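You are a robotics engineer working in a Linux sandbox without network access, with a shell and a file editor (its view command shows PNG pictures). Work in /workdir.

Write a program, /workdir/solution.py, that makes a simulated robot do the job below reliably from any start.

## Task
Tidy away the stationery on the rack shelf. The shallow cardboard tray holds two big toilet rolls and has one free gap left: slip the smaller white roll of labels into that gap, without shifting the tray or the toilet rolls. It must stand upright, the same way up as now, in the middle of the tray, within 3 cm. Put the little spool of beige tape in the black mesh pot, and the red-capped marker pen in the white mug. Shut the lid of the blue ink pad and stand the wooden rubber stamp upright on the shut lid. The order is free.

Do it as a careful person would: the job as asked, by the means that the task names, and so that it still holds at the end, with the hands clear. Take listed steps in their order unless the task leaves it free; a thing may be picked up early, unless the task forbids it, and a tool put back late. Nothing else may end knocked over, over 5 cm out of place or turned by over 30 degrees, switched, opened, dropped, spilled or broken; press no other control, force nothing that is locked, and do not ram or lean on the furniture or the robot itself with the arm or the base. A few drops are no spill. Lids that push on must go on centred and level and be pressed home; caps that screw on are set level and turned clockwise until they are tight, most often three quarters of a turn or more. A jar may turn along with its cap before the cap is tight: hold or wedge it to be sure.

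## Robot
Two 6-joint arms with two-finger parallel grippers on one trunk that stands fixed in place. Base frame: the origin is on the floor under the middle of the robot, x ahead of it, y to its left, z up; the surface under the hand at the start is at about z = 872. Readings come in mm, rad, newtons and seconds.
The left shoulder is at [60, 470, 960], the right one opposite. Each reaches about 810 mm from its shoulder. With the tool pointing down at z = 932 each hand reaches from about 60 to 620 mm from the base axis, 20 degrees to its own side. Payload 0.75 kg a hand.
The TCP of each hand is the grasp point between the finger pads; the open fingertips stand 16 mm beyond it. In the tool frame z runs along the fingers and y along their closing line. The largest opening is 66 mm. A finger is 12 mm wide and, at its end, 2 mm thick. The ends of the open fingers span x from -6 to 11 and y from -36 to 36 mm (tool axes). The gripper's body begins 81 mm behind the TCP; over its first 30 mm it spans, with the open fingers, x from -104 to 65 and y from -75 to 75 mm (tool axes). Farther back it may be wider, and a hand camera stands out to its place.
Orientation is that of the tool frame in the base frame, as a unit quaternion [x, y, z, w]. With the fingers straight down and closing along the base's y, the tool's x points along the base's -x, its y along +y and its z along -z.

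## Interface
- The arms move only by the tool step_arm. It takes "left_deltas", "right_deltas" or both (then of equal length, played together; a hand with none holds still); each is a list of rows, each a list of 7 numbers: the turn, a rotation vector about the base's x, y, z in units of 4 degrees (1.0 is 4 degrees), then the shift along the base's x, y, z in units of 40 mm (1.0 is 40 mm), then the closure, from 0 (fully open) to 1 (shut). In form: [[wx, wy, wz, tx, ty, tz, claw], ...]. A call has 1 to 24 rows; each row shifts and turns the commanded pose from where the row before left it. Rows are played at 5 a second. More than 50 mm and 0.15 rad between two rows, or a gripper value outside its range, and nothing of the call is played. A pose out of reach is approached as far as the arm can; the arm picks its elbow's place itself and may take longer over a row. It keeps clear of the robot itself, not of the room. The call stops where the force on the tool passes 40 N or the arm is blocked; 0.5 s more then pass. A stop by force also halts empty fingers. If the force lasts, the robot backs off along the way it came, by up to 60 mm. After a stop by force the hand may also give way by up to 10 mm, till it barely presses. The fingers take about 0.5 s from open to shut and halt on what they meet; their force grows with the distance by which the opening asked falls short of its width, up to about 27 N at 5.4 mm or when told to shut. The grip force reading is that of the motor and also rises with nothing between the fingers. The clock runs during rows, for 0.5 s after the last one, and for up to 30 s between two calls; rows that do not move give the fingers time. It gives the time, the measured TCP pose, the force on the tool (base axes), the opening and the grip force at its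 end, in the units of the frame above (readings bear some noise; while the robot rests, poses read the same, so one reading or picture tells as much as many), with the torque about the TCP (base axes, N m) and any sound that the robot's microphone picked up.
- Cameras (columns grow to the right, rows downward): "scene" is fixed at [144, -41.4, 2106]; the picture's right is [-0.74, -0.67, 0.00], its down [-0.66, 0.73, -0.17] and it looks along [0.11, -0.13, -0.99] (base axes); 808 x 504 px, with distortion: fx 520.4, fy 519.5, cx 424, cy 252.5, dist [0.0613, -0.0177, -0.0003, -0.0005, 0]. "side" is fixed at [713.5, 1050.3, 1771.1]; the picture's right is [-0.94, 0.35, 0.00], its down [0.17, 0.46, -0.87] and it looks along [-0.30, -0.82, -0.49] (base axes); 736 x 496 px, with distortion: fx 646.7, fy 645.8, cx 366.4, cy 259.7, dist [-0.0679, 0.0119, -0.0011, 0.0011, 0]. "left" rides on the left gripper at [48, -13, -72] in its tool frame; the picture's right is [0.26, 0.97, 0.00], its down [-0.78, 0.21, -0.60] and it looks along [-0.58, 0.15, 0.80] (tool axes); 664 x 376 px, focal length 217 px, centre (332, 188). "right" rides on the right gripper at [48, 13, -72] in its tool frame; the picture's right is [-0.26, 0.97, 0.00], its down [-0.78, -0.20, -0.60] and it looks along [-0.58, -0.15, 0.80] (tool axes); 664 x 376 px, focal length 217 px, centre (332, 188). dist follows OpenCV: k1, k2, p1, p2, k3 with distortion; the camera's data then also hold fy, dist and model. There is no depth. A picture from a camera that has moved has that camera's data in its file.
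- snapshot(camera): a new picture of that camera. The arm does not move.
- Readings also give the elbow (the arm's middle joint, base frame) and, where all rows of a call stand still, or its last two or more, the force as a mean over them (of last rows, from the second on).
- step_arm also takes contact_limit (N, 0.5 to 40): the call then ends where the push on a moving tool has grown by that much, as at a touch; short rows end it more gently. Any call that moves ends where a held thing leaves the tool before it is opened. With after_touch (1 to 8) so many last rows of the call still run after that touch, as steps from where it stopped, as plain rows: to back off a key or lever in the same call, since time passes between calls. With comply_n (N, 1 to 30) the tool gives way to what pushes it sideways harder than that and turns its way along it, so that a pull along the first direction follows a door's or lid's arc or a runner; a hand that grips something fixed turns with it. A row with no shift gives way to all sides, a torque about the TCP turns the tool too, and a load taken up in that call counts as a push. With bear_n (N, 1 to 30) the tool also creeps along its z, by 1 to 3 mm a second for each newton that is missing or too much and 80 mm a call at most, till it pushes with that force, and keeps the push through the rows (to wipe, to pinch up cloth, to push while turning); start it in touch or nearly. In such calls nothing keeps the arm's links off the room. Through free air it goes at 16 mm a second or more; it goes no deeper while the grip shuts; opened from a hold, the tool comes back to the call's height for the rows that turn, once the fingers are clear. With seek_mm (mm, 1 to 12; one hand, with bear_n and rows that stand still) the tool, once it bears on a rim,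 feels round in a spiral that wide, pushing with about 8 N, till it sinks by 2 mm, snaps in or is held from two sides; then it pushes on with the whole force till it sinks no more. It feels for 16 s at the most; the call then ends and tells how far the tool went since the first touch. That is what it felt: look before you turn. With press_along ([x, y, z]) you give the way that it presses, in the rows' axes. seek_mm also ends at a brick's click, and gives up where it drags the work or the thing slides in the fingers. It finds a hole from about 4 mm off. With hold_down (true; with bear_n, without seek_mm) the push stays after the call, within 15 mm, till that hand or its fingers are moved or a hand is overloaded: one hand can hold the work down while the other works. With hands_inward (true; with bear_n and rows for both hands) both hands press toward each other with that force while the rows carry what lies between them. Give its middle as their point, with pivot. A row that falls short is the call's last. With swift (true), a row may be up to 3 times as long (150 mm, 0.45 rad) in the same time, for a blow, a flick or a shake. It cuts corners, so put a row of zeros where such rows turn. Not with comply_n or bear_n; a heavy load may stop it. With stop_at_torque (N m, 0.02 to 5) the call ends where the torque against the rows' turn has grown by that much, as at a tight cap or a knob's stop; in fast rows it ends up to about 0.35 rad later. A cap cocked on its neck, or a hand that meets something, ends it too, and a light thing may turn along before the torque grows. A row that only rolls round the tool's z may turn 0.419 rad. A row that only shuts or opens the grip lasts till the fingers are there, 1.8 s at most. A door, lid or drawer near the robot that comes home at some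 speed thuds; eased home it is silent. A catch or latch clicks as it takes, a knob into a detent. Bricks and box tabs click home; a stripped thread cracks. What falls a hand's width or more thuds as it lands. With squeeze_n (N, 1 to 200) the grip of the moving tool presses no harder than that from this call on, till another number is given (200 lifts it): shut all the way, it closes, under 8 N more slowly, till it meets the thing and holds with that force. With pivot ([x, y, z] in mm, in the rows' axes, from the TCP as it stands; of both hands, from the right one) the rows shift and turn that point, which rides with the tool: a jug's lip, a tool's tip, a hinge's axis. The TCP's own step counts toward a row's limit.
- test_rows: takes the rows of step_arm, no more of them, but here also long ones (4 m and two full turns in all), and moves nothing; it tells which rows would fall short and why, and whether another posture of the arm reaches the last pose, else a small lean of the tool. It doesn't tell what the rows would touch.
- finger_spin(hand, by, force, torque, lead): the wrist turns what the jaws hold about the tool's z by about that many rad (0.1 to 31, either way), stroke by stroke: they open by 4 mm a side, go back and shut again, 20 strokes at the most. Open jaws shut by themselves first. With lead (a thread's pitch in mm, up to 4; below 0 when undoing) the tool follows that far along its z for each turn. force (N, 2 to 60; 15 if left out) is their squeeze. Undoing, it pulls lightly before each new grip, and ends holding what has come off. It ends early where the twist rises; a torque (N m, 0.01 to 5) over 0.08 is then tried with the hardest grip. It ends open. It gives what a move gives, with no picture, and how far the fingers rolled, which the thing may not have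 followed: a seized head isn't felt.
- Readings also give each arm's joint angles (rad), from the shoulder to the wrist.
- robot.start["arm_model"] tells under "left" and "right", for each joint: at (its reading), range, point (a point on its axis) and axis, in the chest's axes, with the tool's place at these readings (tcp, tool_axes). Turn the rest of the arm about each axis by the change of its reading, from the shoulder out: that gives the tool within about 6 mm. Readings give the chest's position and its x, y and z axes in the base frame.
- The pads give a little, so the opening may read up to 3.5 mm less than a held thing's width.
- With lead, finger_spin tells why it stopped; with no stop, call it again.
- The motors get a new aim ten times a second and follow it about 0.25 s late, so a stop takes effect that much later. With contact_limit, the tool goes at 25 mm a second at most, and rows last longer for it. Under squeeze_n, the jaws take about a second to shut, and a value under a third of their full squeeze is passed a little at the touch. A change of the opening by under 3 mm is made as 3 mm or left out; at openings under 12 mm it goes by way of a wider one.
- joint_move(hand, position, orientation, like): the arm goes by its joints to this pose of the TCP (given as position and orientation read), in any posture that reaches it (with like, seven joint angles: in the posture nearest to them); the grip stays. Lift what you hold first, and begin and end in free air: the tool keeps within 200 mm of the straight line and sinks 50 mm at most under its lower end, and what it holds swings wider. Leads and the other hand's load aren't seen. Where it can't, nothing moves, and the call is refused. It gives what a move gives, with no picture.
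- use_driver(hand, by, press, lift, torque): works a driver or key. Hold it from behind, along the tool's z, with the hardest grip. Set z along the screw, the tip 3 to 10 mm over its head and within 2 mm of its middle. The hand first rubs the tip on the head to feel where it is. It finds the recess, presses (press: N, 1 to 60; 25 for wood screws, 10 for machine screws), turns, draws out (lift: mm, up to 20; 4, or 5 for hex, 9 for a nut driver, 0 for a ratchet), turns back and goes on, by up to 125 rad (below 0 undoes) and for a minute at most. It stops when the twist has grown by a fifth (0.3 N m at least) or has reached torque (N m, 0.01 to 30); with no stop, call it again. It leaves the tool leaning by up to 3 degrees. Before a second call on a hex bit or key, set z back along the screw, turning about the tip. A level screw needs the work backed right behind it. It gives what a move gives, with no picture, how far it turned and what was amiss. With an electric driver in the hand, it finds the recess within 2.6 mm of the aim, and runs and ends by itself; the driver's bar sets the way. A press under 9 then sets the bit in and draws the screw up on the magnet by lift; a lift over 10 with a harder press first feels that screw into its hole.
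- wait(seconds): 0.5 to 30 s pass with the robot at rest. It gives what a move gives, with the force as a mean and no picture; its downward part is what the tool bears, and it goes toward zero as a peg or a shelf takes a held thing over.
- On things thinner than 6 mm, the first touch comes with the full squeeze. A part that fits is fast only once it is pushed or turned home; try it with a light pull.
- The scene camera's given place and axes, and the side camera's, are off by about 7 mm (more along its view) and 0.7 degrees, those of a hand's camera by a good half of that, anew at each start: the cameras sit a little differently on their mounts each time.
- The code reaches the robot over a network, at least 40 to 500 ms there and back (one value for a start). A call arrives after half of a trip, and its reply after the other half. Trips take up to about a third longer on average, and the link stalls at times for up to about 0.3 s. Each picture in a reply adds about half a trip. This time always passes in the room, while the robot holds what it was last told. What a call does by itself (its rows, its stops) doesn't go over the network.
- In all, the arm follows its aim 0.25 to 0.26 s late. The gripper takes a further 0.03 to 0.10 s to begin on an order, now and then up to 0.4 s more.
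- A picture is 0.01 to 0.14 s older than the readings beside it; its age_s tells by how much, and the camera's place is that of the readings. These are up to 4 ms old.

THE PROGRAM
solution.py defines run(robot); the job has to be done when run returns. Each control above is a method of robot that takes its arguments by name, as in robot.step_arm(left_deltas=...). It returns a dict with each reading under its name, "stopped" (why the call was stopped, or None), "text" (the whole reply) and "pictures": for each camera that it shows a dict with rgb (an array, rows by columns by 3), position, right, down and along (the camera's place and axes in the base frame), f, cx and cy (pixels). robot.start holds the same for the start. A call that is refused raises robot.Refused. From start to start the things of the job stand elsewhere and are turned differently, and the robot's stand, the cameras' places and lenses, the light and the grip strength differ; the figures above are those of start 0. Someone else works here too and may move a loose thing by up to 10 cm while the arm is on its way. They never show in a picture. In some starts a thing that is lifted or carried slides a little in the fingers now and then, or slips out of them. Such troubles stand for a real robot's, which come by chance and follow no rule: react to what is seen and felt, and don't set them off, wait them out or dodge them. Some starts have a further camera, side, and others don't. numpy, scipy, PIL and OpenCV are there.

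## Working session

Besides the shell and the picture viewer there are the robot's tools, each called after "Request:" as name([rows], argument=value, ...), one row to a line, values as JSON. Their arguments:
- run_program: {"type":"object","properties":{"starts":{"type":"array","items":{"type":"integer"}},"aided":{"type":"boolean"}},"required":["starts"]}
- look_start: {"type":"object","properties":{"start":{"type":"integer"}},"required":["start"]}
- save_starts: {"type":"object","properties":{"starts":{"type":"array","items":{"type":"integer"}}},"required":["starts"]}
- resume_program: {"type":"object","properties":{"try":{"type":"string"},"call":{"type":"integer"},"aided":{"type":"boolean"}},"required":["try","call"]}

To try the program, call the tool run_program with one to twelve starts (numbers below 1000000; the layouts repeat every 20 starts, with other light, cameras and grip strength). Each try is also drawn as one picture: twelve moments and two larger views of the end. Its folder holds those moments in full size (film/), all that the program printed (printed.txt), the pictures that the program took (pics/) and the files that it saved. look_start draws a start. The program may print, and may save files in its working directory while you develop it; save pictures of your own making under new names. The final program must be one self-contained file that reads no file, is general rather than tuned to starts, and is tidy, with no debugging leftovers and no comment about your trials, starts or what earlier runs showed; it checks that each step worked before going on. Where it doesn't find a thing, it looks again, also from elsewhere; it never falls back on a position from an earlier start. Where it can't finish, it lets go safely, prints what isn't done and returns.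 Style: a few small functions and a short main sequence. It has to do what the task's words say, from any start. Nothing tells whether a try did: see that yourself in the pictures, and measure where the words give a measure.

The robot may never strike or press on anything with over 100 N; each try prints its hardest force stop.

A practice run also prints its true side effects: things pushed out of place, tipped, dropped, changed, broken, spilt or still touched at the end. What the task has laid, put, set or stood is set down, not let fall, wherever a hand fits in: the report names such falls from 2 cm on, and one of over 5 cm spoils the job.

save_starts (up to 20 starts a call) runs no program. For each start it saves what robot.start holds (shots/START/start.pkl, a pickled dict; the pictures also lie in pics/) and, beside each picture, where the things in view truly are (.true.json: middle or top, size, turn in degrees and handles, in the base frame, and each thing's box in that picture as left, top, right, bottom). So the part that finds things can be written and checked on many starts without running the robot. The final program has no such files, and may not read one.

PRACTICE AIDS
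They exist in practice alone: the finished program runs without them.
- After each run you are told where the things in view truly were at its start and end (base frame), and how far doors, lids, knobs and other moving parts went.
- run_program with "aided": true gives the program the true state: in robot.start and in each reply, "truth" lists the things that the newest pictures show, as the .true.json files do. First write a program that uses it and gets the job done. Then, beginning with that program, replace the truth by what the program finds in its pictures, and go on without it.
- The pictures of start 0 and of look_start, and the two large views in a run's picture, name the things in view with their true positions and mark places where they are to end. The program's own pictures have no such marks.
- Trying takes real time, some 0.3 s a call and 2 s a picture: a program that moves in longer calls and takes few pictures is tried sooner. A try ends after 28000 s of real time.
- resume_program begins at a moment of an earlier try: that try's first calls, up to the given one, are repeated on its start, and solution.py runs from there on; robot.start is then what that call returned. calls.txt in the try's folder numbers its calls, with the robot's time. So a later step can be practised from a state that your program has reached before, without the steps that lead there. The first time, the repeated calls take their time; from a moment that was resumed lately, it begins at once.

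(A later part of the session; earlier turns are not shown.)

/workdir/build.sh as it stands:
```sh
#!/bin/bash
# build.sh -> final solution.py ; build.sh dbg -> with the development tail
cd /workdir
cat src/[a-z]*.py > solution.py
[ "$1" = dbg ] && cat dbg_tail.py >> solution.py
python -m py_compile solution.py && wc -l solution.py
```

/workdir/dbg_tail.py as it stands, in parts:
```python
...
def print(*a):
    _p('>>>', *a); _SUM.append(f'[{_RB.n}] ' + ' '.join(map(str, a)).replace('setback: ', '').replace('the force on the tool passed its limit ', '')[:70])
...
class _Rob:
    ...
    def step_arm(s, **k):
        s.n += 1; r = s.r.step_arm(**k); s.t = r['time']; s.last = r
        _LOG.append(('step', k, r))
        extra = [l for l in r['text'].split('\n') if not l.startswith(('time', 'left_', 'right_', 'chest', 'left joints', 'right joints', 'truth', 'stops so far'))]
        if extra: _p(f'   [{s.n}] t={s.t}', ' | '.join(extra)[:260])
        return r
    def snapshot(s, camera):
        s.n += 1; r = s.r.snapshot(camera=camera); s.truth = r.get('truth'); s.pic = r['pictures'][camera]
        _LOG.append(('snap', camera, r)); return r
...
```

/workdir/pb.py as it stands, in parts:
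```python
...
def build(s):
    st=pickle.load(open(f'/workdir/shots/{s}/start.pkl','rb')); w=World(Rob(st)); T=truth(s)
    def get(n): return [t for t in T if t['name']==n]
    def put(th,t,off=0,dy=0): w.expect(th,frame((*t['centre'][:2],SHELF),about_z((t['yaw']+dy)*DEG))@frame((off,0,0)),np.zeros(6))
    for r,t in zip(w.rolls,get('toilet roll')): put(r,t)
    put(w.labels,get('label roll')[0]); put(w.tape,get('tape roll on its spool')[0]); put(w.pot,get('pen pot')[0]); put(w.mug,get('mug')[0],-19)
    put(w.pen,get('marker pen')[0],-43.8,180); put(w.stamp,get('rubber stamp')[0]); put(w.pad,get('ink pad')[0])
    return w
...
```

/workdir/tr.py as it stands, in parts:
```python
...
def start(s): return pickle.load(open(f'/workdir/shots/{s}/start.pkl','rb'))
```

Request:
run_program(starts=[210,211,212,213,214,215,216,217,218,219])

```text
start 210: the program ran to its end; ended at 517 s after 245 calls; force stops 0; side effects: none; picture: runs/030_start210/film.png
truly, at the start (base frame, mm): label roll middle [285.0, -286.0, 898.0], turned 98.0 degrees; delivery tray top [470.0, -268.0, 876.0], turned -90.0 degrees; tape roll on its spool middle [347.0, -170.0, 893.0], turned -17.0 degrees; pen pot middle [561.0, -28.0, 921.0], turned -132.0 degrees; marker pen middle [366.0, -577.0, 881.0], turned 40.0 degrees; mug middle [555.0, -593.0, 919.0], turned -52.0 degrees; ink pad lid middle [400.0, 124.0, 916.0], turned to 100.2 degrees (shut 0.0, open 180.0); rubber stamp middle [273.0, -106.0, 911.0], turned 9.0 degrees; ink pad middle [423.0, 167.0, 879.0], turned 152.0 degrees; toilet roll middle [470.0, -358.0, 925.0], turned -90.0 degrees; toilet roll middle [470.0, -178.0, 925.0], turned -90.0 degrees; cardboard tray middle [470.0, -268.0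, 887.0], turned -90.0 degrees; day pad pack middle [660.0, -268.0, 914.0], turned -87.0 degrees; family pad pack middle [619.0, 267.0, 924.0], turned -93.0 degrees
truly, at the end (base frame, mm): label roll middle [454.0, -268.0, 902.0], turned 15.0 degrees; delivery tray top [470.0, -268.0, 876.0], turned -90.0 degrees; tape roll on its spool middle [566.0, -20.0, 896.0], turned 92.0 degrees; pen pot middle [561.0, -28.0, 921.0], turned -132.0 degrees; marker pen middle [541.0, -599.0, 945.0], turned -92.0 degrees; mug middle [555.0, -593.0, 919.0], turned -52.0 degrees; ink pad lid middle [423.0, 167.0, 887.0], turned to -0.0 degrees (shut 0.0, open 180.0); rubber stamp middle [424.0, 164.0, 928.0], turned -30.0 degrees; ink pad middle [423.0, 167.0, 879.0], turned 152.0 degrees; toilet roll middle [470.0, -358.0, 925.0], turned -90.0 degrees; cardboard tray middle [470.0, -268.0, 887.0], turned -90.0 degrees; toilet roll middle [470.0, -178.0, 925.0], turned -90.0 degrees; family pad pack middle [619.0, 267.0, 924.0], turned -93.0 degrees
truly, parts that move: ink pad lid turns from 0 (shut) to 180 (open) degrees: 100.2 at the start, -0 to 100.2 on the way, -0 at the end; bench scale tare button slides from 0 (shut) to 2 (open) mm: -0 at the start, -0 to -0 on the way, -0 at the end; green flask flip lid turns from 0 (shut) to 125 (open) degrees: 0.6 at the start, 0.6 to 0.6 on the way, 0.6 at the end; green flask lock ring turns from 0 (shut) to 120 (open) degrees: 0 at the start, 0 to 0 on the way, 0 at the end; green flask button slides from 0 (shut) to 3 (open) mm: -0 at the start, -0 to -0 on the way, -0 at the end; scanner power switch turns from -10 (shut) to 10 (open) degrees: -10 at the start, -10 to -10 on the way, -10 at the end
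setback: the marker pen has slipped out of the fingers
setback: the marker pen has to be taken again
all done

start 211: the program ran to its end; ended at 705 s after 304 calls; force stops 0; side effects: none; picture: runs/030_start211/film.png
truly, at the start (base frame, mm): label roll middle [288.0, -326.0, 898.0], turned -5.0 degrees; delivery tray top [470.0, -287.0, 876.0], turned -90.0 degrees; tape roll on its spool middle [279.0, -206.0, 893.0], turned 46.0 degrees; pen pot middle [554.0, -54.0, 921.0], turned -63.0 degrees; marker pen middle [386.0, -529.0, 881.0], turned -160.0 degrees; mug middle [630.0, -514.0, 919.0], turned 95.0 degrees; ink pad lid middle [464.0, 118.0, 916.0], turned to 100.2 degrees (shut 0.0, open 180.0); rubber stamp middle [340.0, -110.0, 911.0], turned -168.0 degrees; ink pad middle [510.0, 137.0, 879.0], turned 112.0 degrees; toilet roll middle [470.0, -377.0, 925.0], turned -90.0 degrees; toilet roll middle [470.0, -197.0, 925.0], turned -90.0 degrees; cardboard tray middle [470.0, -287.0, 887.0], turned -90.0 degrees; day pad pack middle [660.0, -288.0, 914.0], turned -87.0 degrees
truly, at the end (base frame, mm): label roll middle [456.0, -288.0, 902.0], turned -171.0 degrees; tape roll on its spool middle [554.0, -59.0, 896.0], turned -90.0 degrees; pen pot middle [554.0, -54.0, 921.0], turned -63.0 degrees; marker pen middle [633.0, -533.0, 946.0], turned 27.0 degrees; mug middle [630.0, -514.0, 919.0], turned 95.0 degrees; ink pad lid middle [509.0, 137.0, 887.0], turned to -0.0 degrees (shut 0.0, open 180.0); rubber stamp middle [508.0, 137.0, 928.0], turned -71.0 degrees; ink pad middle [509.0, 137.0, 879.0], turned 112.0 degrees; toilet roll middle [470.0, -377.0, 925.0], turned -90.0 degrees; cardboard tray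 middle [470.0, -287.0, 887.0], turned -90.0 degrees; toilet roll middle [470.0, -197.0, 925.0], turned -90.0 degrees
truly, parts that move: ink pad lid turns from 0 (shut) to 180 (open) degrees: 100.2 at the start, -0 to 100.2 on the way, -0 at the end; bench scale tare button slides from 0 (shut) to 2 (open) mm: -0 at the start, -0 to -0 on the way, -0 at the end; scanner power switch turns from -10 (shut) to 10 (open) degrees: -10 at the start, -10 to -10 on the way, -10 at the end; soap pump slides from 0 (shut) to 13 (open) mm: -0 at the start, -0 to -0 on the way, -0 at the end
setback: the label roll has slipped out of the fingers
setback: the label roll has to be taken again
setback: the marker pen has slipped out of the fingers
setback: the marker pen has to be taken again
all done

start 212: the program ran to its end; ended at 485 s after 214 calls; force stops 0; side effects: none; picture: runs/030_start212/film.png
truly, at the start (base frame, mm): label roll middle [308.0, -351.0, 898.0], turned 34.0 degrees; delivery tray top [484.0, -316.0, 876.0], turned -90.0 degrees; tape roll on its spool middle [262.0, -215.0, 893.0], turned -155.0 degrees; pen pot middle [545.0, -57.0, 921.0], turned 105.0 degrees; marker pen middle [362.0, -638.0, 881.0], turned 87.0 degrees; mug middle [558.0, -643.0, 919.0], turned -46.0 degrees; ink pad lid middle [482.0, 62.0, 916.0], turned to 100.2 degrees (shut 0.0, open 180.0); rubber stamp middle [291.0, -40.0, 911.0], turned 164.0 degrees; ink pad middle [478.0, 111.0, 879.0], turned -175.0 degrees; toilet roll middle [483.0, -406.0, 925.0], turned -90.0 degrees; toilet roll middle [485.0, -226.0, 925.0], turned -90.0 degrees; cardboard tray middle [484.0, -316.0, 887.0], turned -90.0 degrees; day pad pack middle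 [660.0, -301.0, 914.0], turned -87.0 degrees
truly, at the end (base frame, mm): label roll middle [467.0, -316.0, 902.0], turned -52.0 degrees; delivery tray top [484.0, -316.0, 876.0], turned -90.0 degrees; tape roll on its spool middle [543.0, -64.0, 896.0], turned 74.0 degrees; pen pot middle [545.0, -57.0, 921.0], turned 105.0 degrees; marker pen middle [545.0, -649.0, 945.0], turned 83.0 degrees; mug middle [558.0, -643.0, 919.0], turned -46.0 degrees; ink pad lid middle [478.0, 111.0, 887.0], turned to -0.0 degrees (shut 0.0, open 180.0); rubber stamp middle [479.0, 111.0, 928.0], turned -177.0 degrees; ink pad middle [478.0, 111.0, 879.0], turned -175.0 degrees; toilet roll middle [483.0, -406.0, 925.0], turned -90.0 degrees; cardboard tray middle [484.0, -316.0, 887.0], turned -90.0 degrees; toilet roll middle [485.0, -226.0, 925.0], turned -90.0 degrees
truly, parts that move: ink pad lid turns from 0 (shut) to 180 (open) degrees: 100.2 at the start, -0 to 100.2 on the way, -0 at the end; bench scale tare button slides from 0 (shut) to 2 (open) mm: -0 at the start, -0 to -0 on the way, -0 at the end; green flask flip lid turns from 0 (shut) to 125 (open) degrees: 0.6 at the start, 0.6 to 0.6 on the way, 0.6 at the end; scanner power switch turns from -10 (shut) to 10 (open) degrees: -10 at the start, -10 to -10 on the way, -10 at the end
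all done

start 213: the program ran to its end; ended at 457 s after 211 calls; force stops 0; side effects: none; picture: runs/030_start213/film.png
truly, at the start (base frame, mm): label roll middle [363.0, -361.0, 898.0], turned -13.0 degrees; delivery tray top [514.0, -338.0, 876.0], turned -87.0 degrees; tape roll on its spool middle [307.0, -258.0, 893.0], turned 103.0 degrees; pen pot middle [582.0, -12.0, 921.0], turned 164.0 degrees; marker pen middle [301.0, -555.0, 881.0], turned 91.0 degrees; mug middle [502.0, -579.0, 919.0], turned -110.0 degrees; ink pad lid middle [401.0, 58.0, 916.0], turned to 100.2 degrees (shut 0.0, open 180.0); rubber stamp middle [350.0, -86.0, 911.0], turned 140.0 degrees; ink pad middle [439.0, 89.0, 879.0], turned 130.0 degrees; toilet roll middle [510.0, -248.0, 925.0], turned -87.0 degrees; toilet roll middle [518.0, -428.0, 925.0], turned -87.0 degrees; cardboard tray middle [514.0, -338.0, 887.0], turned -87.0 degrees
truly, at the end (base frame, mm): label roll middle [500.0, -338.0, 902.0], turned -13.0 degrees; delivery tray top [514.0, -338.0, 876.0], turned -87.0 degrees; tape roll on its spool middle [576.0, -18.0, 896.0], turned -27.0 degrees; pen pot middle [580.0, -12.0, 921.0], turned 165.0 degrees; marker pen middle [507.0, -563.0, 946.0], turned 31.0 degrees; mug middle [502.0, -579.0, 919.0], turned -110.0 degrees; ink pad lid middle [438.0, 92.0, 887.0], turned to -0.0 degrees (shut 0.0, open 180.0); rubber stamp middle [442.0, 85.0, 928.0], turned 131.0 degrees; ink pad middle [438.0, 92.0, 879.0], turned 130.0 degrees; toilet roll middle [518.0, -428.0, 925.0], turned -87.0 degrees; cardboard tray middle [514.0, -338.0, 887.0], turned -87.0 degrees; toilet roll middle [510.0, -248.0, 925.0], turned -87.0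 degrees
truly, parts that move: ink pad lid turns from 0 (shut) to 180 (open) degrees: 100.2 at the start, -0 to 100.2 on the way, -0 at the end; bench scale tare button slides from 0 (shut) to 2 (open) mm: -0 at the start, -0 to -0 on the way, -0 at the end; black flask flip lid turns from 0 (shut) to 125 (open) degrees: 0.5 at the start, 0.5 to 0.5 on the way, 0.5 at the end; soap pump slides from 0 (shut) to 13 (open) mm: -0 at the start, -0 to -0 on the way, -0 at the end; green flask flip lid turns from 0 (shut) to 125 (open) degrees: 0.6 at the start, 0.6 to 0.6 on the way, 0.6 at the end; green flask lock ring turns from 0 (shut) to 120 (open) degrees: 0 at the start, 0 to 0 on the way, 0 at the end; black flask lock ring turns from 0 (shut) to 120 (open) degrees: 0 at the start, 0 to 0 on the way, 0 at the end
all done

start 214: the program ran to its end; ended at 488 s after 216 calls; force stops 0; side effects: none; picture: runs/030_start214/film.png
truly, at the start (base frame, mm): label roll middle [293.0, -306.0, 898.0], turned 34.0 degrees; delivery tray top [457.0, -262.0, 876.0], turned -95.0 degrees; tape roll on its spool middle [318.0, -171.0, 893.0], turned -159.0 degrees; pen pot middle [526.0, -30.0, 921.0], turned -90.0 degrees; marker pen middle [393.0, -521.0, 881.0], turned -172.0 degrees; mug middle [559.0, -592.0, 919.0], turned -133.0 degrees; ink pad lid middle [317.0, 70.0, 916.0], turned to 100.2 degrees (shut 0.0, open 180.0); rubber stamp middle [303.0, -81.0, 911.0], turned -76.0 degrees; ink pad middle [357.0, 98.0, 879.0], turned 125.0 degrees; toilet roll middle [450.0, -352.0, 925.0], turned -95.0 degrees; cardboard tray middle [457.0, -262.0, 887.0], turned -95.0 degrees; toilet roll middle [464.0, -172.0, 925.0], turned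 -95.0 degrees; day pad pack middle [636.0, -250.0, 914.0], turned -87.0 degrees; family pad pack middle [595.0, 285.0, 924.0], turned -93.0 degrees
truly, at the end (base frame, mm): label roll middle [440.0, -261.0, 902.0], turned 40.0 degrees; delivery tray top [457.0, -262.0, 876.0], turned -95.0 degrees; tape roll on its spool middle [528.0, -38.0, 896.0], turned -67.0 degrees; pen pot middle [526.0, -30.0, 921.0], turned -90.0 degrees; marker pen middle [572.0, -579.0, 946.0], turned -97.0 degrees; mug middle [559.0, -592.0, 919.0], turned -133.0 degrees; ink pad lid middle [357.0, 98.0, 887.0], turned to -0.0 degrees (shut 0.0, open 180.0); rubber stamp middle [359.0, 95.0, 928.0], turned -55.0 degrees; ink pad middle [357.0, 98.0, 879.0], turned 125.0 degrees; toilet roll middle [450.0, -352.0, 925.0], turned -95.0 degrees; cardboard tray middle [457.0, -262.0, 887.0], turned -95.0 degrees; toilet roll middle [464.0, -172.0, 925.0], turned -95.0 degrees; family pad pack middle [595.0, 285.0, 924.0], turned -93.0 degrees
truly, parts that move: ink pad lid turns from 0 (shut) to 180 (open) degrees: 100.2 at the start, -0 to 100.2 on the way, -0 at the end; bench scale tare button slides from 0 (shut) to 2 (open) mm: -0 at the start, -0 to -0 on the way, -0 at the end; scanner power switch turns from -10 (shut) to 10 (open) degrees: -10 at the start, -10 to -10 on the way, -10 at the end
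all done

start 215: the program ran to its end; ended at 571 s after 231 calls; force stops 0; side effects: none; picture: runs/030_start215/film.png
truly, at the start (base frame, mm): label roll middle [342.0, -298.0, 898.0], turned 86.0 degrees; delivery tray top [470.0, -278.0, 876.0], turned -90.0 degrees; tape roll on its spool middle [256.0, -177.0, 893.0], turned 90.0 degrees; pen pot middle [539.0, -48.0, 921.0], turned -143.0 degrees; marker pen middle [307.0, -468.0, 881.0], turned 128.0 degrees; mug middle [571.0, -518.0, 919.0], turned -54.0 degrees; ink pad lid middle [379.0, 27.0, 916.0], turned to 100.2 degrees (shut 0.0, open 180.0); rubber stamp middle [342.0, -172.0, 911.0], turned 146.0 degrees; ink pad middle [359.0, 72.0, 879.0], turned -155.0 degrees; toilet roll middle [470.0, -368.0, 925.0], turned -90.0 degrees; toilet roll middle [470.0, -188.0, 925.0], turned -90.0 degrees; cardboard tray middle [470.0, -278.0, 887.0], turned -90.0 degrees; day pad pack middle [660.0, -279.0, 914.0], turned -87.0 degrees; family pad pack middle [619.0, 257.0, 924.0], turned -93.0 degrees
truly, at the end (base frame, mm): label roll middle [453.0, -277.0, 902.0], turned -111.0 degrees; tape roll on its spool middle [530.0, -46.0, 896.0], turned -150.0 degrees; pen pot middle [539.0, -48.0, 921.0], turned -143.0 degrees; marker pen middle [562.0, -505.0, 946.0], turned -136.0 degrees; mug middle [571.0, -518.0, 919.0], turned -54.0 degrees; ink pad lid middle [359.0, 73.0, 887.0], turned to -0.0 degrees (shut 0.0, open 180.0); rubber stamp middle [361.0, 76.0, 928.0], turned 167.0 degrees; ink pad middle [359.0, 73.0, 879.0], turned -155.0 degrees; toilet roll middle [470.0, -368.0, 925.0], turned -90.0 degrees; cardboard tray middle [470.0, -278.0, 887.0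], turned -90.0 degrees; toilet roll middle [470.0, -188.0, 925.0], turned -90.0 degrees; family pad pack middle [619.0, 257.0, 924.0], turned -93.0 degrees
truly, parts that move: ink pad lid turns from 0 (shut) to 180 (open) degrees: 100.2 at the start, -0 to 100.2 on the way, -0 at the end; bench scale tare button slides from 0 (shut) to 2 (open) mm: -0 at the start, -0 to -0 on the way, -0 at the end; scanner power switch turns from -10 (shut) to 10 (open) degrees: -10 at the start, -10 to -10 on the way, -10 at the end
setback: the marker pen is not to be seen
all done

start 216: the program ran to its end; ended at 849 s after 294 calls; force stops 0; side effects: mug was pushed out of place; picture: runs/030_start216/film.png
truly, at the start (base frame, mm): label roll middle [295.0, -281.0, 898.0], turned 67.0 degrees; delivery tray top [448.0, -250.0, 876.0], turned -90.0 degrees; tape roll on its spool middle [283.0, -173.0, 893.0], turned -163.0 degrees; pen pot middle [528.0, -30.0, 921.0], turned -90.0 degrees; marker pen middle [324.0, -415.0, 881.0], turned 96.0 degrees; mug middle [583.0, -497.0, 919.0], turned 142.0 degrees; ink pad lid middle [478.0, 80.0, 916.0], turned to 100.2 degrees (shut 0.0, open 180.0); rubber stamp middle [288.0, 33.0, 911.0], turned 76.0 degrees; ink pad middle [430.0, 90.0, 879.0], turned -101.0 degrees; toilet roll middle [448.0, -160.0, 925.0], turned -90.0 degrees; toilet roll middle [448.0, -340.0, 925.0], turned -90.0 degrees; cardboard tray middle [448.0, -250.0, 887.0], turned -90.0 degrees; family pad pack middle [597.0, 285.0, 924.0], turned -93.0 degrees; day pad pack middle [638.0, -251.0, 914.0], turned -87.0 degrees; long pad pack middle [637.0, -106.0, 913.0], turned -92.0 degrees
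truly, at the end (base frame, mm): label roll middle [431.0, -249.0, 902.0], turned 15.0 degrees; delivery tray top [448.0, -250.0, 876.0], turned -90.0 degrees; tape roll on its spool middle [532.0, -37.0, 896.0], turned -27.0 degrees; pen pot middle [528.0, -30.0, 921.0], turned -90.0 degrees; marker pen middle [694.0, -641.0, 933.0], turned -64.0 degrees; mug middle [639.0, -583.0, 919.0], turned -175.0 degrees; ink pad lid middle [430.0, 90.0, 887.0], turned to -0.0 degrees (shut 0.0, open 180.0); rubber stamp middle [427.0, 89.0, 928.0], turned 79.0 degrees; ink pad middle [430.0, 90.0, 879.0], turned -101.0 degrees; toilet roll middle [448.0, -340.0, 925.0], turned -90.0 degrees; cardboard tray middle [448.0, -250.0, 887.0], turned -90.0 degrees; toilet roll middle [448.0, -160.0, 925.0], turned -90.0 degrees; family pad pack middle [597.0, 285.0, 924.0], turned -93.0 degrees
truly, parts that move: ink pad lid turns from 0 (shut) to 180 (open) degrees: 100.2 at the start, -0 to 100.2 on the way, -0 at the end; bench scale tare button slides from 0 (shut) to 2 (open) mm: -0 at the start, -0 to -0 on the way, -0 at the end; scanner power switch turns from -10 (shut) to 10 (open) degrees: -10 at the start, -10 to -10 on the way, -10 at the end; black flask flip lid turns from 0 (shut) to 125 (open) degrees: 0.5 at the start, 0.5 to 0.5 on the way, 0.5 at the end
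setback: the mug is not to be seen
setback: the mug is not to be seen
setback: not found: marker pen
setback: not found: marker pen
not done: the pen is not in the mug

start 217: the program ran to its end; ended at 459 s after 215 calls; force stops 0; side effects: none; picture: runs/030_start217/film.png
truly, at the start (base frame, mm): label roll middle [330.0, -280.0, 898.0], turned -90.0 degrees; delivery tray top [470.0, -250.0, 876.0], turned -90.0 degrees; tape roll on its spool middle [320.0, -180.0, 893.0], turned -90.0 degrees; pen pot middle [550.0, -30.0, 921.0], turned -90.0 degrees; marker pen middle [340.0, -450.0, 881.0], turned -90.0 degrees; mug middle [510.0, -508.0, 919.0], turned -90.0 degrees; ink pad lid middle [433.0, 30.0, 916.0], turned to 100.2 degrees (shut 0.0, open 180.0); rubber stamp middle [300.0, -80.0, 911.0], turned -90.0 degrees; ink pad middle [384.0, 30.0, 879.0], turned -90.0 degrees; toilet roll middle [470.0, -340.0, 925.0], turned -90.0 degrees; toilet roll middle [470.0, -160.0, 925.0], turned -90.0 degrees; cardboard tray middle [470.0, -250.0, 887.0], turned -90.0 degrees; family pad pack middle [619.0, 285.0, 924.0], turned -93.0 degrees; day pad pack middle [660.0, -250.0, 914.0], turned -87.0 degrees
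truly, at the end (base frame, mm): label roll middle [453.0, -250.0, 902.0], turned -80.0 degrees; delivery tray top [470.0, -250.0, 876.0], turned -90.0 degrees; tape roll on its spool middle [554.0, -26.0, 896.0], turned -152.0 degrees; pen pot middle [550.0, -30.0, 921.0], turned -90.0 degrees; marker pen middle [509.0, -470.0, 945.0], turned -88.0 degrees; mug middle [510.0, -508.0, 919.0], turned -90.0 degrees; ink pad lid middle [384.0, 29.0, 887.0], turned to -0.0 degrees (shut 0.0, open 180.0); rubber stamp middle [384.0, 31.0, 928.0], turned -92.0 degrees; ink pad middle [384.0, 29.0, 879.0], turned -90.0 degrees; toilet roll middle [470.0, -340.0, 925.0], turned -90.0 degrees; cardboard tray middle [470.0, -250.0, 887.0], turned -90.0 degrees; toilet roll middle [470.0, -160.0, 925.0], turned -90.0 degrees; family pad pack middle [619.0, 285.0, 924.0], turned -93.0 degrees
truly, parts that move: ink pad lid turns from 0 (shut) to 180 (open) degrees: 100.2 at the start, -0 to 100.2 on the way, -0 at the end; bench scale tare button slides from 0 (shut) to 2 (open) mm: -0 at the start, -0 to -0 on the way, -0 at the end
all done

start 218: the program ran to its end; ended at 525 s after 233 calls; force stops 0; side effects: none; picture: runs/030_start218/film.png
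truly, at the start (base frame, mm): label roll middle [271.0, -295.0, 898.0], turned -132.0 degrees; delivery tray top [470.0, -271.0, 876.0], turned -90.0 degrees; tape roll on its spool middle [274.0, -207.0, 893.0], turned 76.0 degrees; pen pot middle [575.0, -40.0, 921.0], turned 98.0 degrees; marker pen middle [300.0, -464.0, 881.0], turned -36.0 degrees; mug middle [429.0, -533.0, 919.0], turned 106.0 degrees; ink pad lid middle [349.0, 127.0, 916.0], turned to 100.2 degrees (shut 0.0, open 180.0); rubber stamp middle [287.0, -86.0, 911.0], turned -149.0 degrees; ink pad middle [395.0, 146.0, 879.0], turned 112.0 degrees; toilet roll middle [470.0, -181.0, 925.0], turned -90.0 degrees; toilet roll middle [470.0, -361.0, 925.0], turned -90.0 degrees; cardboard tray middle [470.0, -271.0, 887.0], turned -90.0 degrees; family pad pack middle [619.0, 264.0, 924.0], turned -93.0 degrees; day pad pack middle [660.0, -271.0, 914.0], turned -87.0 degrees
truly, at the end (base frame, mm): label roll middle [454.0, -273.0, 902.0], turned -8.0 degrees; tape roll on its spool middle [569.0, -40.0, 896.0], turned -156.0 degrees; pen pot middle [575.0, -40.0, 921.0], turned 98.0 degrees; marker pen middle [433.0, -550.0, 946.0], turned -54.0 degrees; mug middle [429.0, -533.0, 919.0], turned 106.0 degrees; ink pad lid middle [395.0, 146.0, 887.0], turned to -0.0 degrees (shut 0.0, open 180.0); rubber stamp middle [396.0, 147.0, 928.0], turned -67.0 degrees; ink pad middle [395.0, 146.0, 879.0], turned 112.0 degrees; toilet roll middle [470.0, -361.0, 925.0], turned -90.0 degrees; cardboard tray middle [470.0, -271.0, 887.0], turned -90.0 degrees; toilet roll middle [470.0, -181.0, 925.0], turned -90.0 degrees; family pad pack middle [619.0, 264.0, 924.0], turned -93.0 degrees
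truly, parts that move: ink pad lid turns from 0 (shut) to 180 (open) degrees: 100.2 at the start, -0 to 100.2 on the way, -0 at the end; bench scale tare button slides from 0 (shut) to 2 (open) mm: -0 at the start, -0 to -0 on the way, -0 at the end; black flask flip lid turns from 0 (shut) to 125 (open) degrees: 0.5 at the start, 0.5 to 0.5 on the way, 0.5 at the end; black flask lock ring turns from 0 (shut) to 120 (open) degrees: 0 at the start, 0 to 0 on the way, 0 at the end; scanner power switch turns from -10 (shut) to 10 (open) degrees: -10 at the start, -10 to -10 on the way, -10 at the end
all done

start 219: the program ran to its end; ended at 566 s after 242 calls; force stops 0; side effects: label roll was dropped, not set down; label roll was let fall 6 cm into its place; picture: runs/030_start219/film.png
truly, at the start (base frame, mm): label roll middle [271.0, -324.0, 898.0], turned -76.0 degrees; delivery tray top [470.0, -281.0, 876.0], turned -90.0 degrees; tape roll on its spool middle [283.0, -183.0, 893.0], turned -133.0 degrees; pen pot middle [547.0, -25.0, 921.0], turned -87.0 degrees; marker pen middle [341.0, -551.0, 881.0], turned 8.0 degrees; mug middle [601.0, -554.0, 919.0], turned 118.0 degrees; ink pad lid middle [421.0, 86.0, 916.0], turned to 100.2 degrees (shut 0.0, open 180.0); rubber stamp middle [311.0, -67.0, 911.0], turned 108.0 degrees; ink pad middle [414.0, 135.0, 879.0], turned -172.0 degrees; toilet roll middle [470.0, -371.0, 925.0], turned -90.0 degrees; cardboard tray middle [470.0, -281.0, 887.0], turned -90.0 degrees; toilet roll middle [470.0, -191.0, 925.0], turned -90.0 degrees; day pad pack middle [660.0, -281.0, 914.0], turned -87.0 degrees
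truly, at the end (base frame, mm): label roll middle [470.0, -280.0, 902.0], turned 111.0 degrees; delivery tray top [470.0, -281.0, 876.0], turned -90.0 degrees; tape roll on its spool middle [545.0, -18.0, 896.0], turned -18.0 degrees; pen pot middle [548.0, -24.0, 921.0], turned -87.0 degrees; marker pen middle [608.0, -569.0, 946.0], turned 27.0 degrees; mug middle [601.0, -554.0, 919.0], turned 118.0 degrees; ink pad lid middle [414.0, 135.0, 887.0], turned to -0.0 degrees (shut 0.0, open 180.0); rubber stamp middle [414.0, 138.0, 928.0], turned -171.0 degrees; ink pad middle [414.0, 135.0, 879.0], turned -172.0 degrees; toilet roll middle [470.0, -371.0, 925.0], turned -90.0 degrees; cardboard tray middle [470.0, -281.0, 887.0], turned -90.0 degrees; toilet roll middle [471.0, -190.0, 925.0], turned -89.0 degrees
truly, parts that move: ink pad lid turns from 0 (shut) to 180 (open) degrees: 100.2 at the start, -0 to 100.2 on the way, -0 at the end; bench scale tare button slides from 0 (shut) to 2 (open) mm: -0 at the start, -0 to -0 on the way, -0 at the end; green flask flip lid turns from 0 (shut) to 125 (open) degrees: 0.6 at the start, 0.6 to 0.6 on the way, 0.6 at the end; green flask lock ring turns from 0 (shut) to 120 (open) degrees: 0 at the start, 0 to 0 on the way, 0 at the end; green flask button slides from 0 (shut) to 3 (open) mm: -0 at the start, -0 to -0 on the way, -0 at the end; scanner power switch turns from -10 (shut) to 10 (open) degrees: -10 at the start, -10 to -10 on the way, -10 at the end
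setback: the label roll has slipped out of the fingers
setback: the label roll has to be taken again
all done
```

```bash
cd /workdir; ls runs/030_start219 runs/030_start219/pics | head -40 | tr '\n' ' '; sed -n 22,62p runs/030_start219/calls.txt | cut -c1-150
```

```text
runs/030_start219: calls.txt film film.png pics printed.txt solution.py  runs/030_start219/pics: 000_left.json 000_left.png 000_right.json 000_right.png 000_scene.json 000_scene.png 000_side.json 000_side.png 002_right.json 002_right.png 005_right.json 005_right.png 008_right.json 008_right.png 011_right.json 011_right.png 014_right.json 014_right.png 016_right.json 016_right.png 019_right.json 019_right.png 021_right.json 021_right.png 024_right.json 024_right.png 026_right.json 026_right.png 030_right.json 030_right.png 033_right.json 22 64.0 s step_arm
23 64.1 s snapshot
24 65.6 s step_arm
25 66.9 s step_arm
26 67.0 s snapshot
27 68.3 s step_arm
28 69.6 s step_arm
29 70.8 s step_arm
30 71.0 s snapshot
31 72.5 s step_arm
32 74.2 s step_arm
33 74.3 s snapshot
34 77.3 s step_arm
35 78.6 s step_arm
36 80.0 s step_arm
37 83.4 s step_arm
38 83.6 s snapshot
39 94.6 s step_arm
40 94.8 s snapshot
41 107.1 s step_arm
42 107.3 s snapshot
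43 120.2 s step_arm
44 120.4 s snapshot
45 121.2 s snapshot
46 127.6 s step_arm
47 129.1 s step_arm
48 129.2 s snapshot
49 131.1 s step_arm
50 132.4 s step_arm
51 132.6 s snapshot
52 134.1 s step_arm
53 135.4 s step_arm
54 136.7 s step_arm
55 136.8 s snapshot
56 138.7 s step_arm
57 140.4 s step_arm
58 140.6 s snapshot
59 143.7 s step_arm
60 145.6 s step_arm
61 145.8 s snapshot
62 151.8 s step_arm
```

```bash
cd /workdir && cat > sheet.py <<'E'
import sys,glob,cv2,json,numpy as np
run,a,b=sys.argv[1],int(sys.argv[2]),int(sys.argv[3]); ims=[]
for f in sorted(glob.glob(f'runs/{run}/pics/*.png')):
    n=int(f.split('/')[-1][:3])
    if a<=n<=b:
        im=cv2.resize(cv2.imread(f),(498,282)); j=json.load(open(f[:-3]+'json'))
        cv2.putText(im,f"{n} {np.round(j['position']).astype(int).tolist()}",(4,276),0,.55,(0,255,255),2); ims.append(im)
while len(ims)%3: ims.append(ims[0]*0)
cv2.imwrite('my/a.jpg',np.vstack([np.hstack(ims[i:i+3]) for i in range(0,len(ims),3)]))
E
python sheet.py 030_start219 26 38
```

```text
(no output)
```

View /workdir/my/a.jpg

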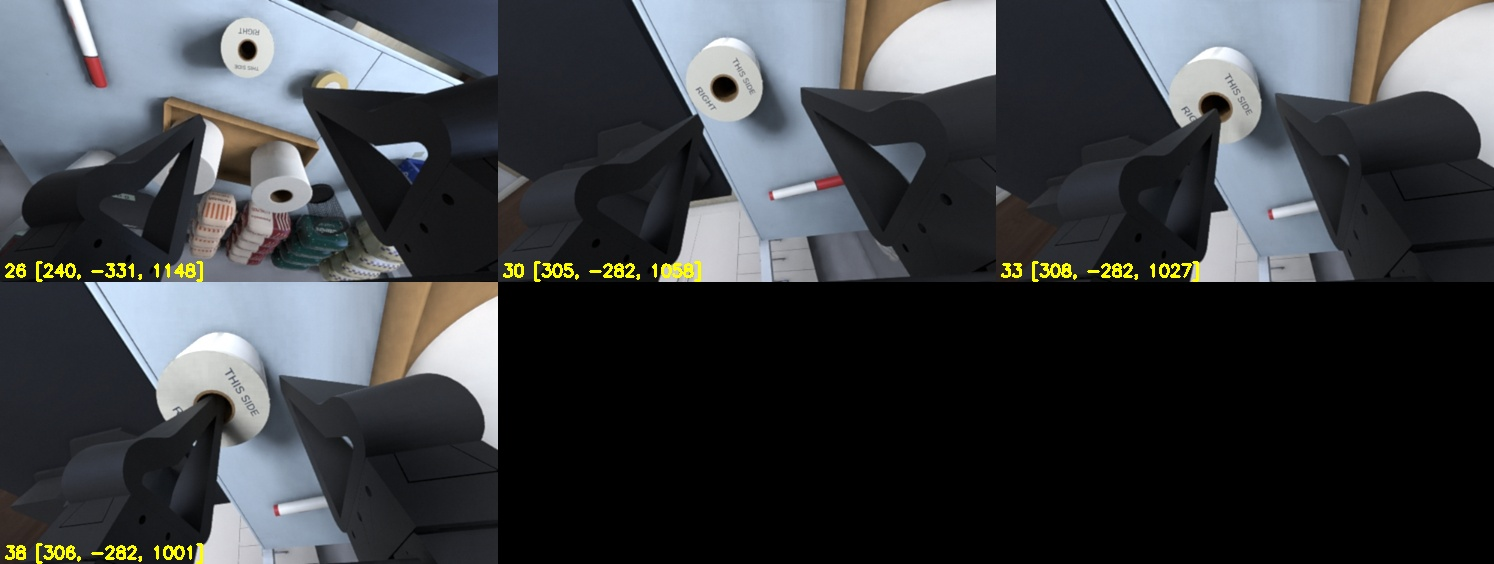

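```bash
cd /workdir && python sheet.py 030_start219 39 66
```

```text
(no output)
```

View /workdir/my/a.jpg

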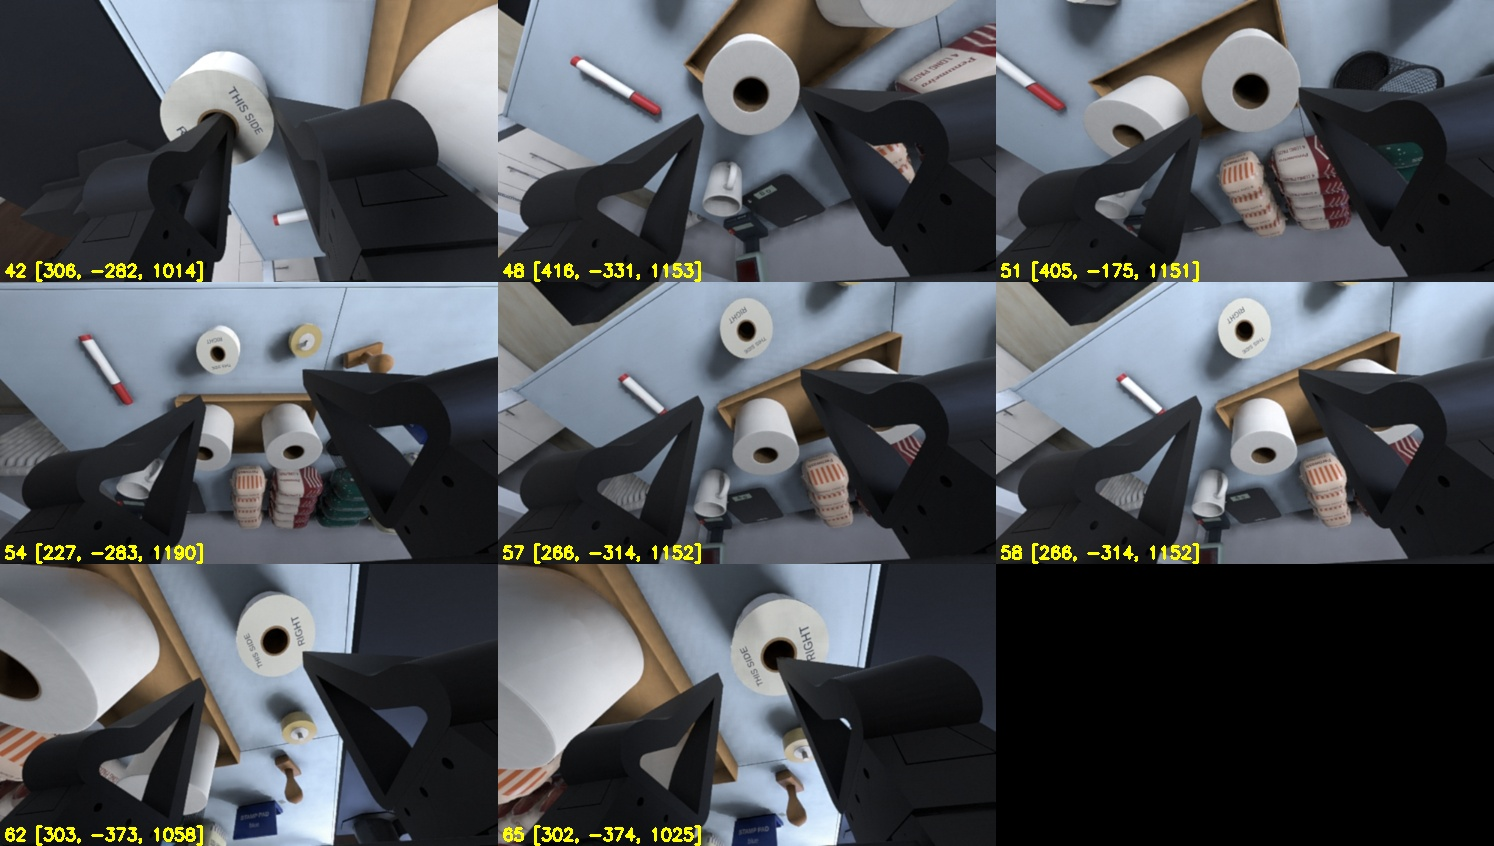

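```bash
cd /workdir && python sheet.py 030_start219 70 104; sed -n 60,92p runs/030_start219/calls.txt | awk '{printf "%s:%s%s ", $1,$2,substr($4,1,2)}'
```

```text
60:145.6st 61:145.8sn 62:151.8st 63:152.9st 64:153.1sn 65:155.1st 66:156.2st 67:156.4sn 68:158.2st 69:158.4sn 70:160.5st 71:160.7sn 72:162.8st 73:163.9st 74:165.6st 75:167.0st 76:168.3st 77:171.4st 78:171.6sn 79:174.3st 80:174.5sn 81:176.8st 82:177.0sn 83:180.2st 84:180.4sn 85:212.2st 86:213.7st 87:213.8sn 88:215.4st 89:216.7st 90:216.9sn 91:218.2st 92:219.5st 
```

View /workdir/my/a.jpg

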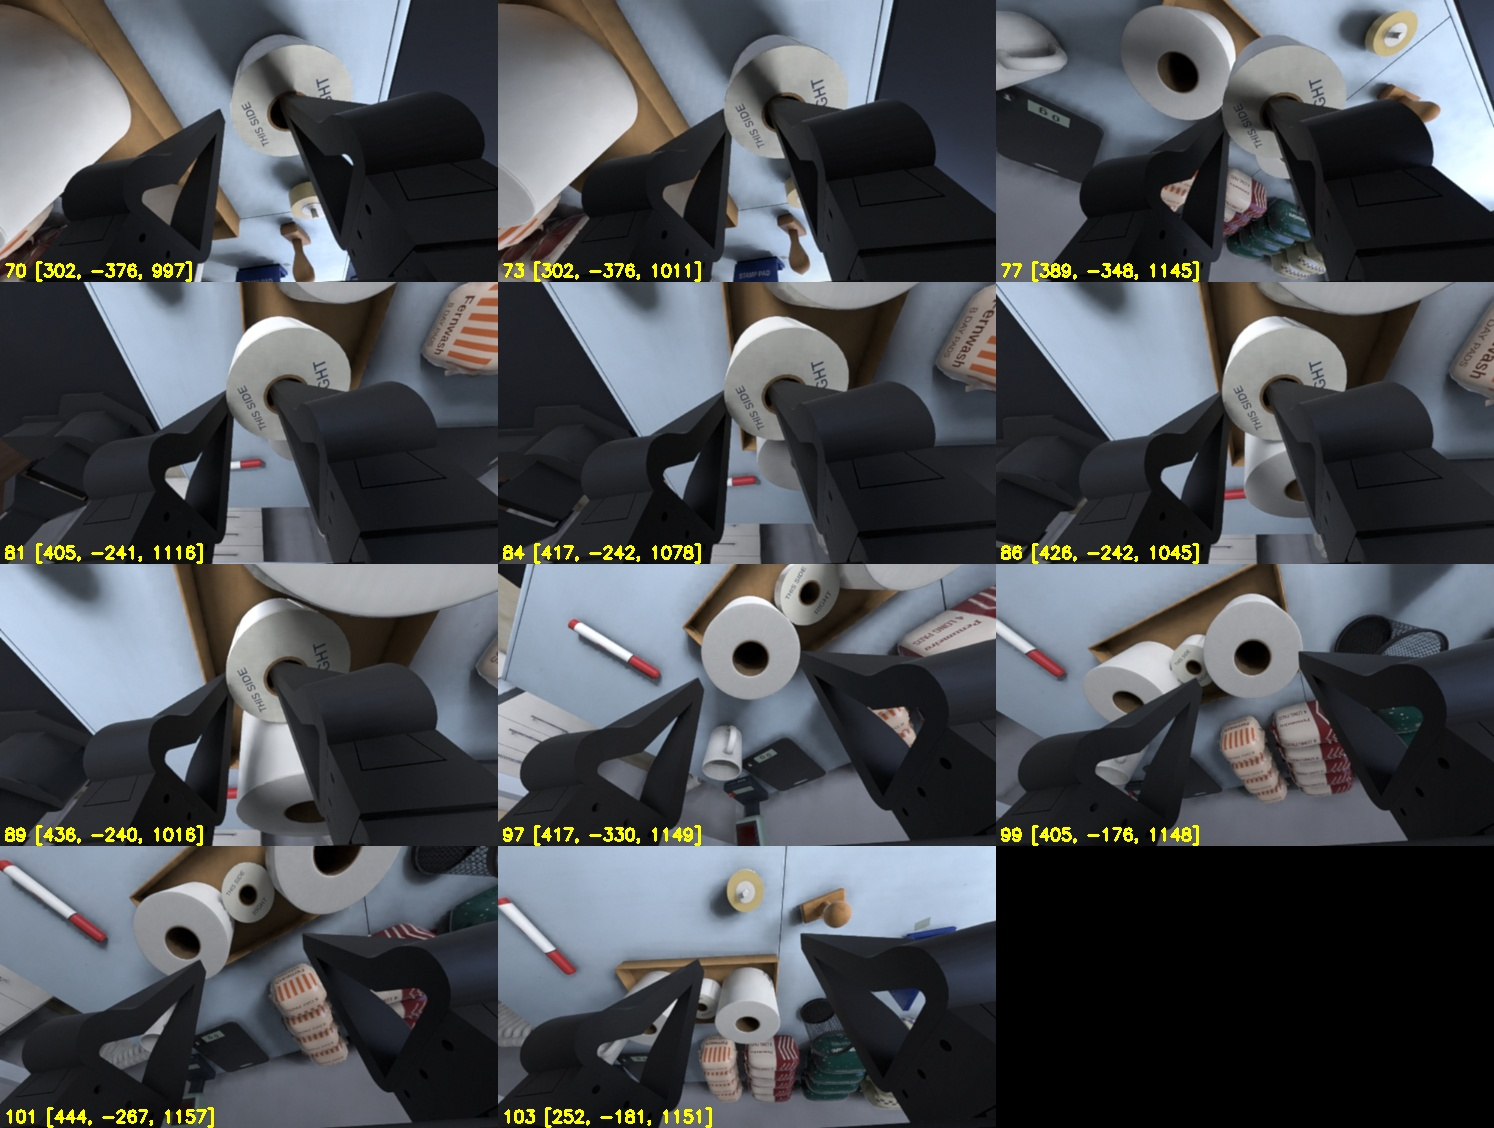

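```bash
cd /workdir && cat > solution.py <<'E'
def run(robot):
    s = robot.start
    print(s['right_position'], s['right_grip_width'], s['right_wrist_force'], s['stopped'])
    r = robot.snapshot(camera='right')
    print([(t['name'], t['centre'], t['tilt']) for t in r['truth'] if t['name'] in ('label roll',)])
E
```

```text
(no output)
```

Request:
resume_program(try="030_start219", call=74, aided=true)

```text
start 219: the program ran to its end; ended at 166 s after 1 calls; force stops 0; side effects: label roll is still touched; picture: runs/031_start219/film.png
truly, at the start (base frame, mm): label roll middle [271.0, -324.0, 898.0], turned -76.0 degrees; delivery tray top [470.0, -281.0, 876.0], turned -90.0 degrees; tape roll on its spool middle [283.0, -183.0, 893.0], turned -133.0 degrees; pen pot middle [547.0, -25.0, 921.0], turned -87.0 degrees; marker pen middle [341.0, -551.0, 881.0], turned 8.0 degrees; mug middle [601.0, -554.0, 919.0], turned 118.0 degrees; ink pad lid middle [421.0, 86.0, 916.0], turned to 100.2 degrees (shut 0.0, open 180.0); rubber stamp middle [311.0, -67.0, 911.0], turned 108.0 degrees; ink pad middle [414.0, 135.0, 879.0], turned -172.0 degrees; toilet roll middle [470.0, -371.0, 925.0], turned -90.0 degrees; cardboard tray middle [470.0, -281.0, 887.0], turned -90.0 degrees; toilet roll middle [470.0, -191.0, 925.0], turned -90.0 degrees; day pad pack middle [660.0, -281.0, 914.0], turned -87.0 degrees
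truly, at the end (base frame, mm): label roll middle [459.0, -281.0, 937.0], turned 112.0 degrees; delivery tray top [470.0, -281.0, 876.0], turned -90.0 degrees; tape roll on its spool middle [283.0, -183.0, 893.0], turned -133.0 degrees; pen pot middle [547.0, -25.0, 921.0], turned -87.0 degrees; marker pen middle [341.0, -551.0, 881.0], turned 8.0 degrees; mug middle [601.0, -554.0, 919.0], turned 118.0 degrees; ink pad lid middle [421.0, 86.0, 916.0], turned to 100.2 degrees (shut 0.0, open 180.0); rubber stamp middle [311.0, -67.0, 911.0], turned 108.0 degrees; ink pad middle [414.0, 135.0, 879.0], turned -172.0 degrees; cardboard tray middle [470.0, -281.0, 887.0], turned -90.0 degrees; toilet roll middle [470.0, -371.0, 925.0], turned -90.0 degrees; toilet roll middle [470.0, -191.0, 925.0], turned -90.0 degrees; day pad pack middle [660.0, -281.0, 914.0], turned -87.0 degrees; long pad pack middle [659.0, -137.0, 913.0], turned -92.0 degrees; day pad pack middle [731.0, -287.0, 913.0], turned -88.0 degrees; long pad pack middle [714.0, -139.0, 913.0], turned -93.0 degrees
truly, parts that move: ink pad lid turns from 0 (shut) to 180 (open) degrees: 100.2 at the start, 100.2 to 100.2 on the way, 100.2 at the end; bench scale tare button slides from 0 (shut) to 2 (open) mm: -0 at the start, -0 to -0 on the way, -0 at the end
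[433.4, -288.1, 964.1] 33.8 [0.4, 0.8, -9.6] None
[('label roll', [459.0, -281.0, 937.0], 0)]
```

```bash
cd /workdir
cat > solution.py <<'E'
import numpy as np
def run(robot):
    def show(tag, s):
        r = robot.snapshot(camera='right')
        print(tag, s['right_position'], s['right_grip_width'], s['right_wrist_force'], [(t['centre'], t['tilt']) for t in r['truth'] if t['name'] == 'label roll'])
    show('start', robot.start)
    print(robot.start['right_orientation'])
    for w in (28, 31, 34):
        show(w, robot.step_arm(right_deltas=2 * [[0] * 6 + [1 - w / 66]]))
    for k in range(3):
        show('up', robot.step_arm(right_deltas=[[0, 0, 0, 0, 0, 0.2, 0.485], [0] * 6 + [0.485]]))
E
```

```text
(no output)
```

Request:
resume_program(try="030_start219", call=72, aided=true)

```text
start 219: the program ran to its end; ended at 172 s after 13 calls; force stops 0; side effects: none; picture: runs/032_start219/film.png
truly, at the start (base frame, mm): label roll middle [271.0, -324.0, 898.0], turned -76.0 degrees; delivery tray top [470.0, -281.0, 876.0], turned -90.0 degrees; tape roll on its spool middle [283.0, -183.0, 893.0], turned -133.0 degrees; pen pot middle [547.0, -25.0, 921.0], turned -87.0 degrees; marker pen middle [341.0, -551.0, 881.0], turned 8.0 degrees; mug middle [601.0, -554.0, 919.0], turned 118.0 degrees; ink pad lid middle [421.0, 86.0, 916.0], turned to 100.2 degrees (shut 0.0, open 180.0); rubber stamp middle [311.0, -67.0, 911.0], turned 108.0 degrees; ink pad middle [414.0, 135.0, 879.0], turned -172.0 degrees; toilet roll middle [470.0, -371.0, 925.0], turned -90.0 degrees; cardboard tray middle [470.0, -281.0, 887.0], turned -90.0 degrees; toilet roll middle [470.0, -191.0, 925.0], turned -90.0 degrees; day pad pack middle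 [660.0, -281.0, 914.0], turned -87.0 degrees
truly, at the end (base frame, mm): label roll middle [456.0, -283.0, 913.0], turned 112.0 degrees; delivery tray top [470.0, -281.0, 876.0], turned -90.0 degrees; tape roll on its spool middle [283.0, -183.0, 893.0], turned -133.0 degrees; pen pot middle [547.0, -25.0, 921.0], turned -87.0 degrees; marker pen middle [341.0, -551.0, 881.0], turned 8.0 degrees; mug middle [601.0, -554.0, 919.0], turned 118.0 degrees; ink pad lid middle [421.0, 86.0, 916.0], turned to 100.2 degrees (shut 0.0, open 180.0); rubber stamp middle [311.0, -67.0, 911.0], turned 108.0 degrees; ink pad middle [414.0, 135.0, 879.0], turned -172.0 degrees; cardboard tray middle [470.0, -281.0, 887.0], turned -90.0 degrees; toilet roll middle [470.0, -371.0, 925.0], turned -90.0 degrees; toilet roll middle [470.0, -191.0, 925.0], turned -90.0 degrees; day pad pack middle [660.0, -281.0, 914.0], turned -87.0 degrees; long pad pack middle [659.0, -137.0, 913.0], turned -92.0 degrees; day pad pack middle [731.0, -287.0, 913.0], turned -88.0 degrees; long pad pack middle [714.0, -139.0, 913.0], turned -93.0 degrees
truly, parts that move: ink pad lid turns from 0 (shut) to 180 (open) degrees: 100.2 at the start, 100.2 to 100.2 on the way, 100.2 at the end; bench scale tare button slides from 0 (shut) to 2 (open) mm: -0 at the start, -0 to -0 on the way, -0 at the end
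start [433.2, -287.5, 929.3] 23.9 [1.5, 2.6, 6.4] [([453.0, -282.0, 902.0], 0)]
[0.64, 0.768, 0.006, -0.028]
28 [433.5, -287.9, 929.0] 27.7 [-4.8, -2.2, 2.6] [([456.0, -282.0, 902.0], 0)]
31 [433.7, -287.9, 928.9] 30.4 [2.4, 1.5, 8.3] [([457.0, -281.0, 902.0], 0)]
34 [434.1, -287.8, 928.3] 34.4 [3.7, 2.6, 7.1] [([459.0, -281.0, 902.0], 0)]
up [431.7, -289.3, 930.3] 34.4 [-7.9, -4.1, -4.5] [([456.0, -283.0, 904.0], 1)]
up [432.3, -289.2, 935.4] 34.4 [-6.8, -2.7, -6.3] [([457.0, -283.0, 909.0], 1)]
up [431.6, -289.5, 939.4] 34.4 [-3.9, -1.3, -7.8] [([456.0, -283.0, 913.0], 2)]
```

```bash
cd /workdir && ./build.sh dbg; ls runs/030_start216/pics | grep png | tail -75 | head -30 | cut -c1-5 | tr '\n' ' '
```

```text
1427 solution.py
127_l 134_l 137_l 138_l 140_l 141_l 146_l 149_l 153_l 156_l 161_l 164_l 166_l 168_l 171_l 179_l 182_l 185_r 188_r 192_r 196_r 199_r 202_r 206_r 208_r 213_r 216_r 221_r 224_r 226_r 
```

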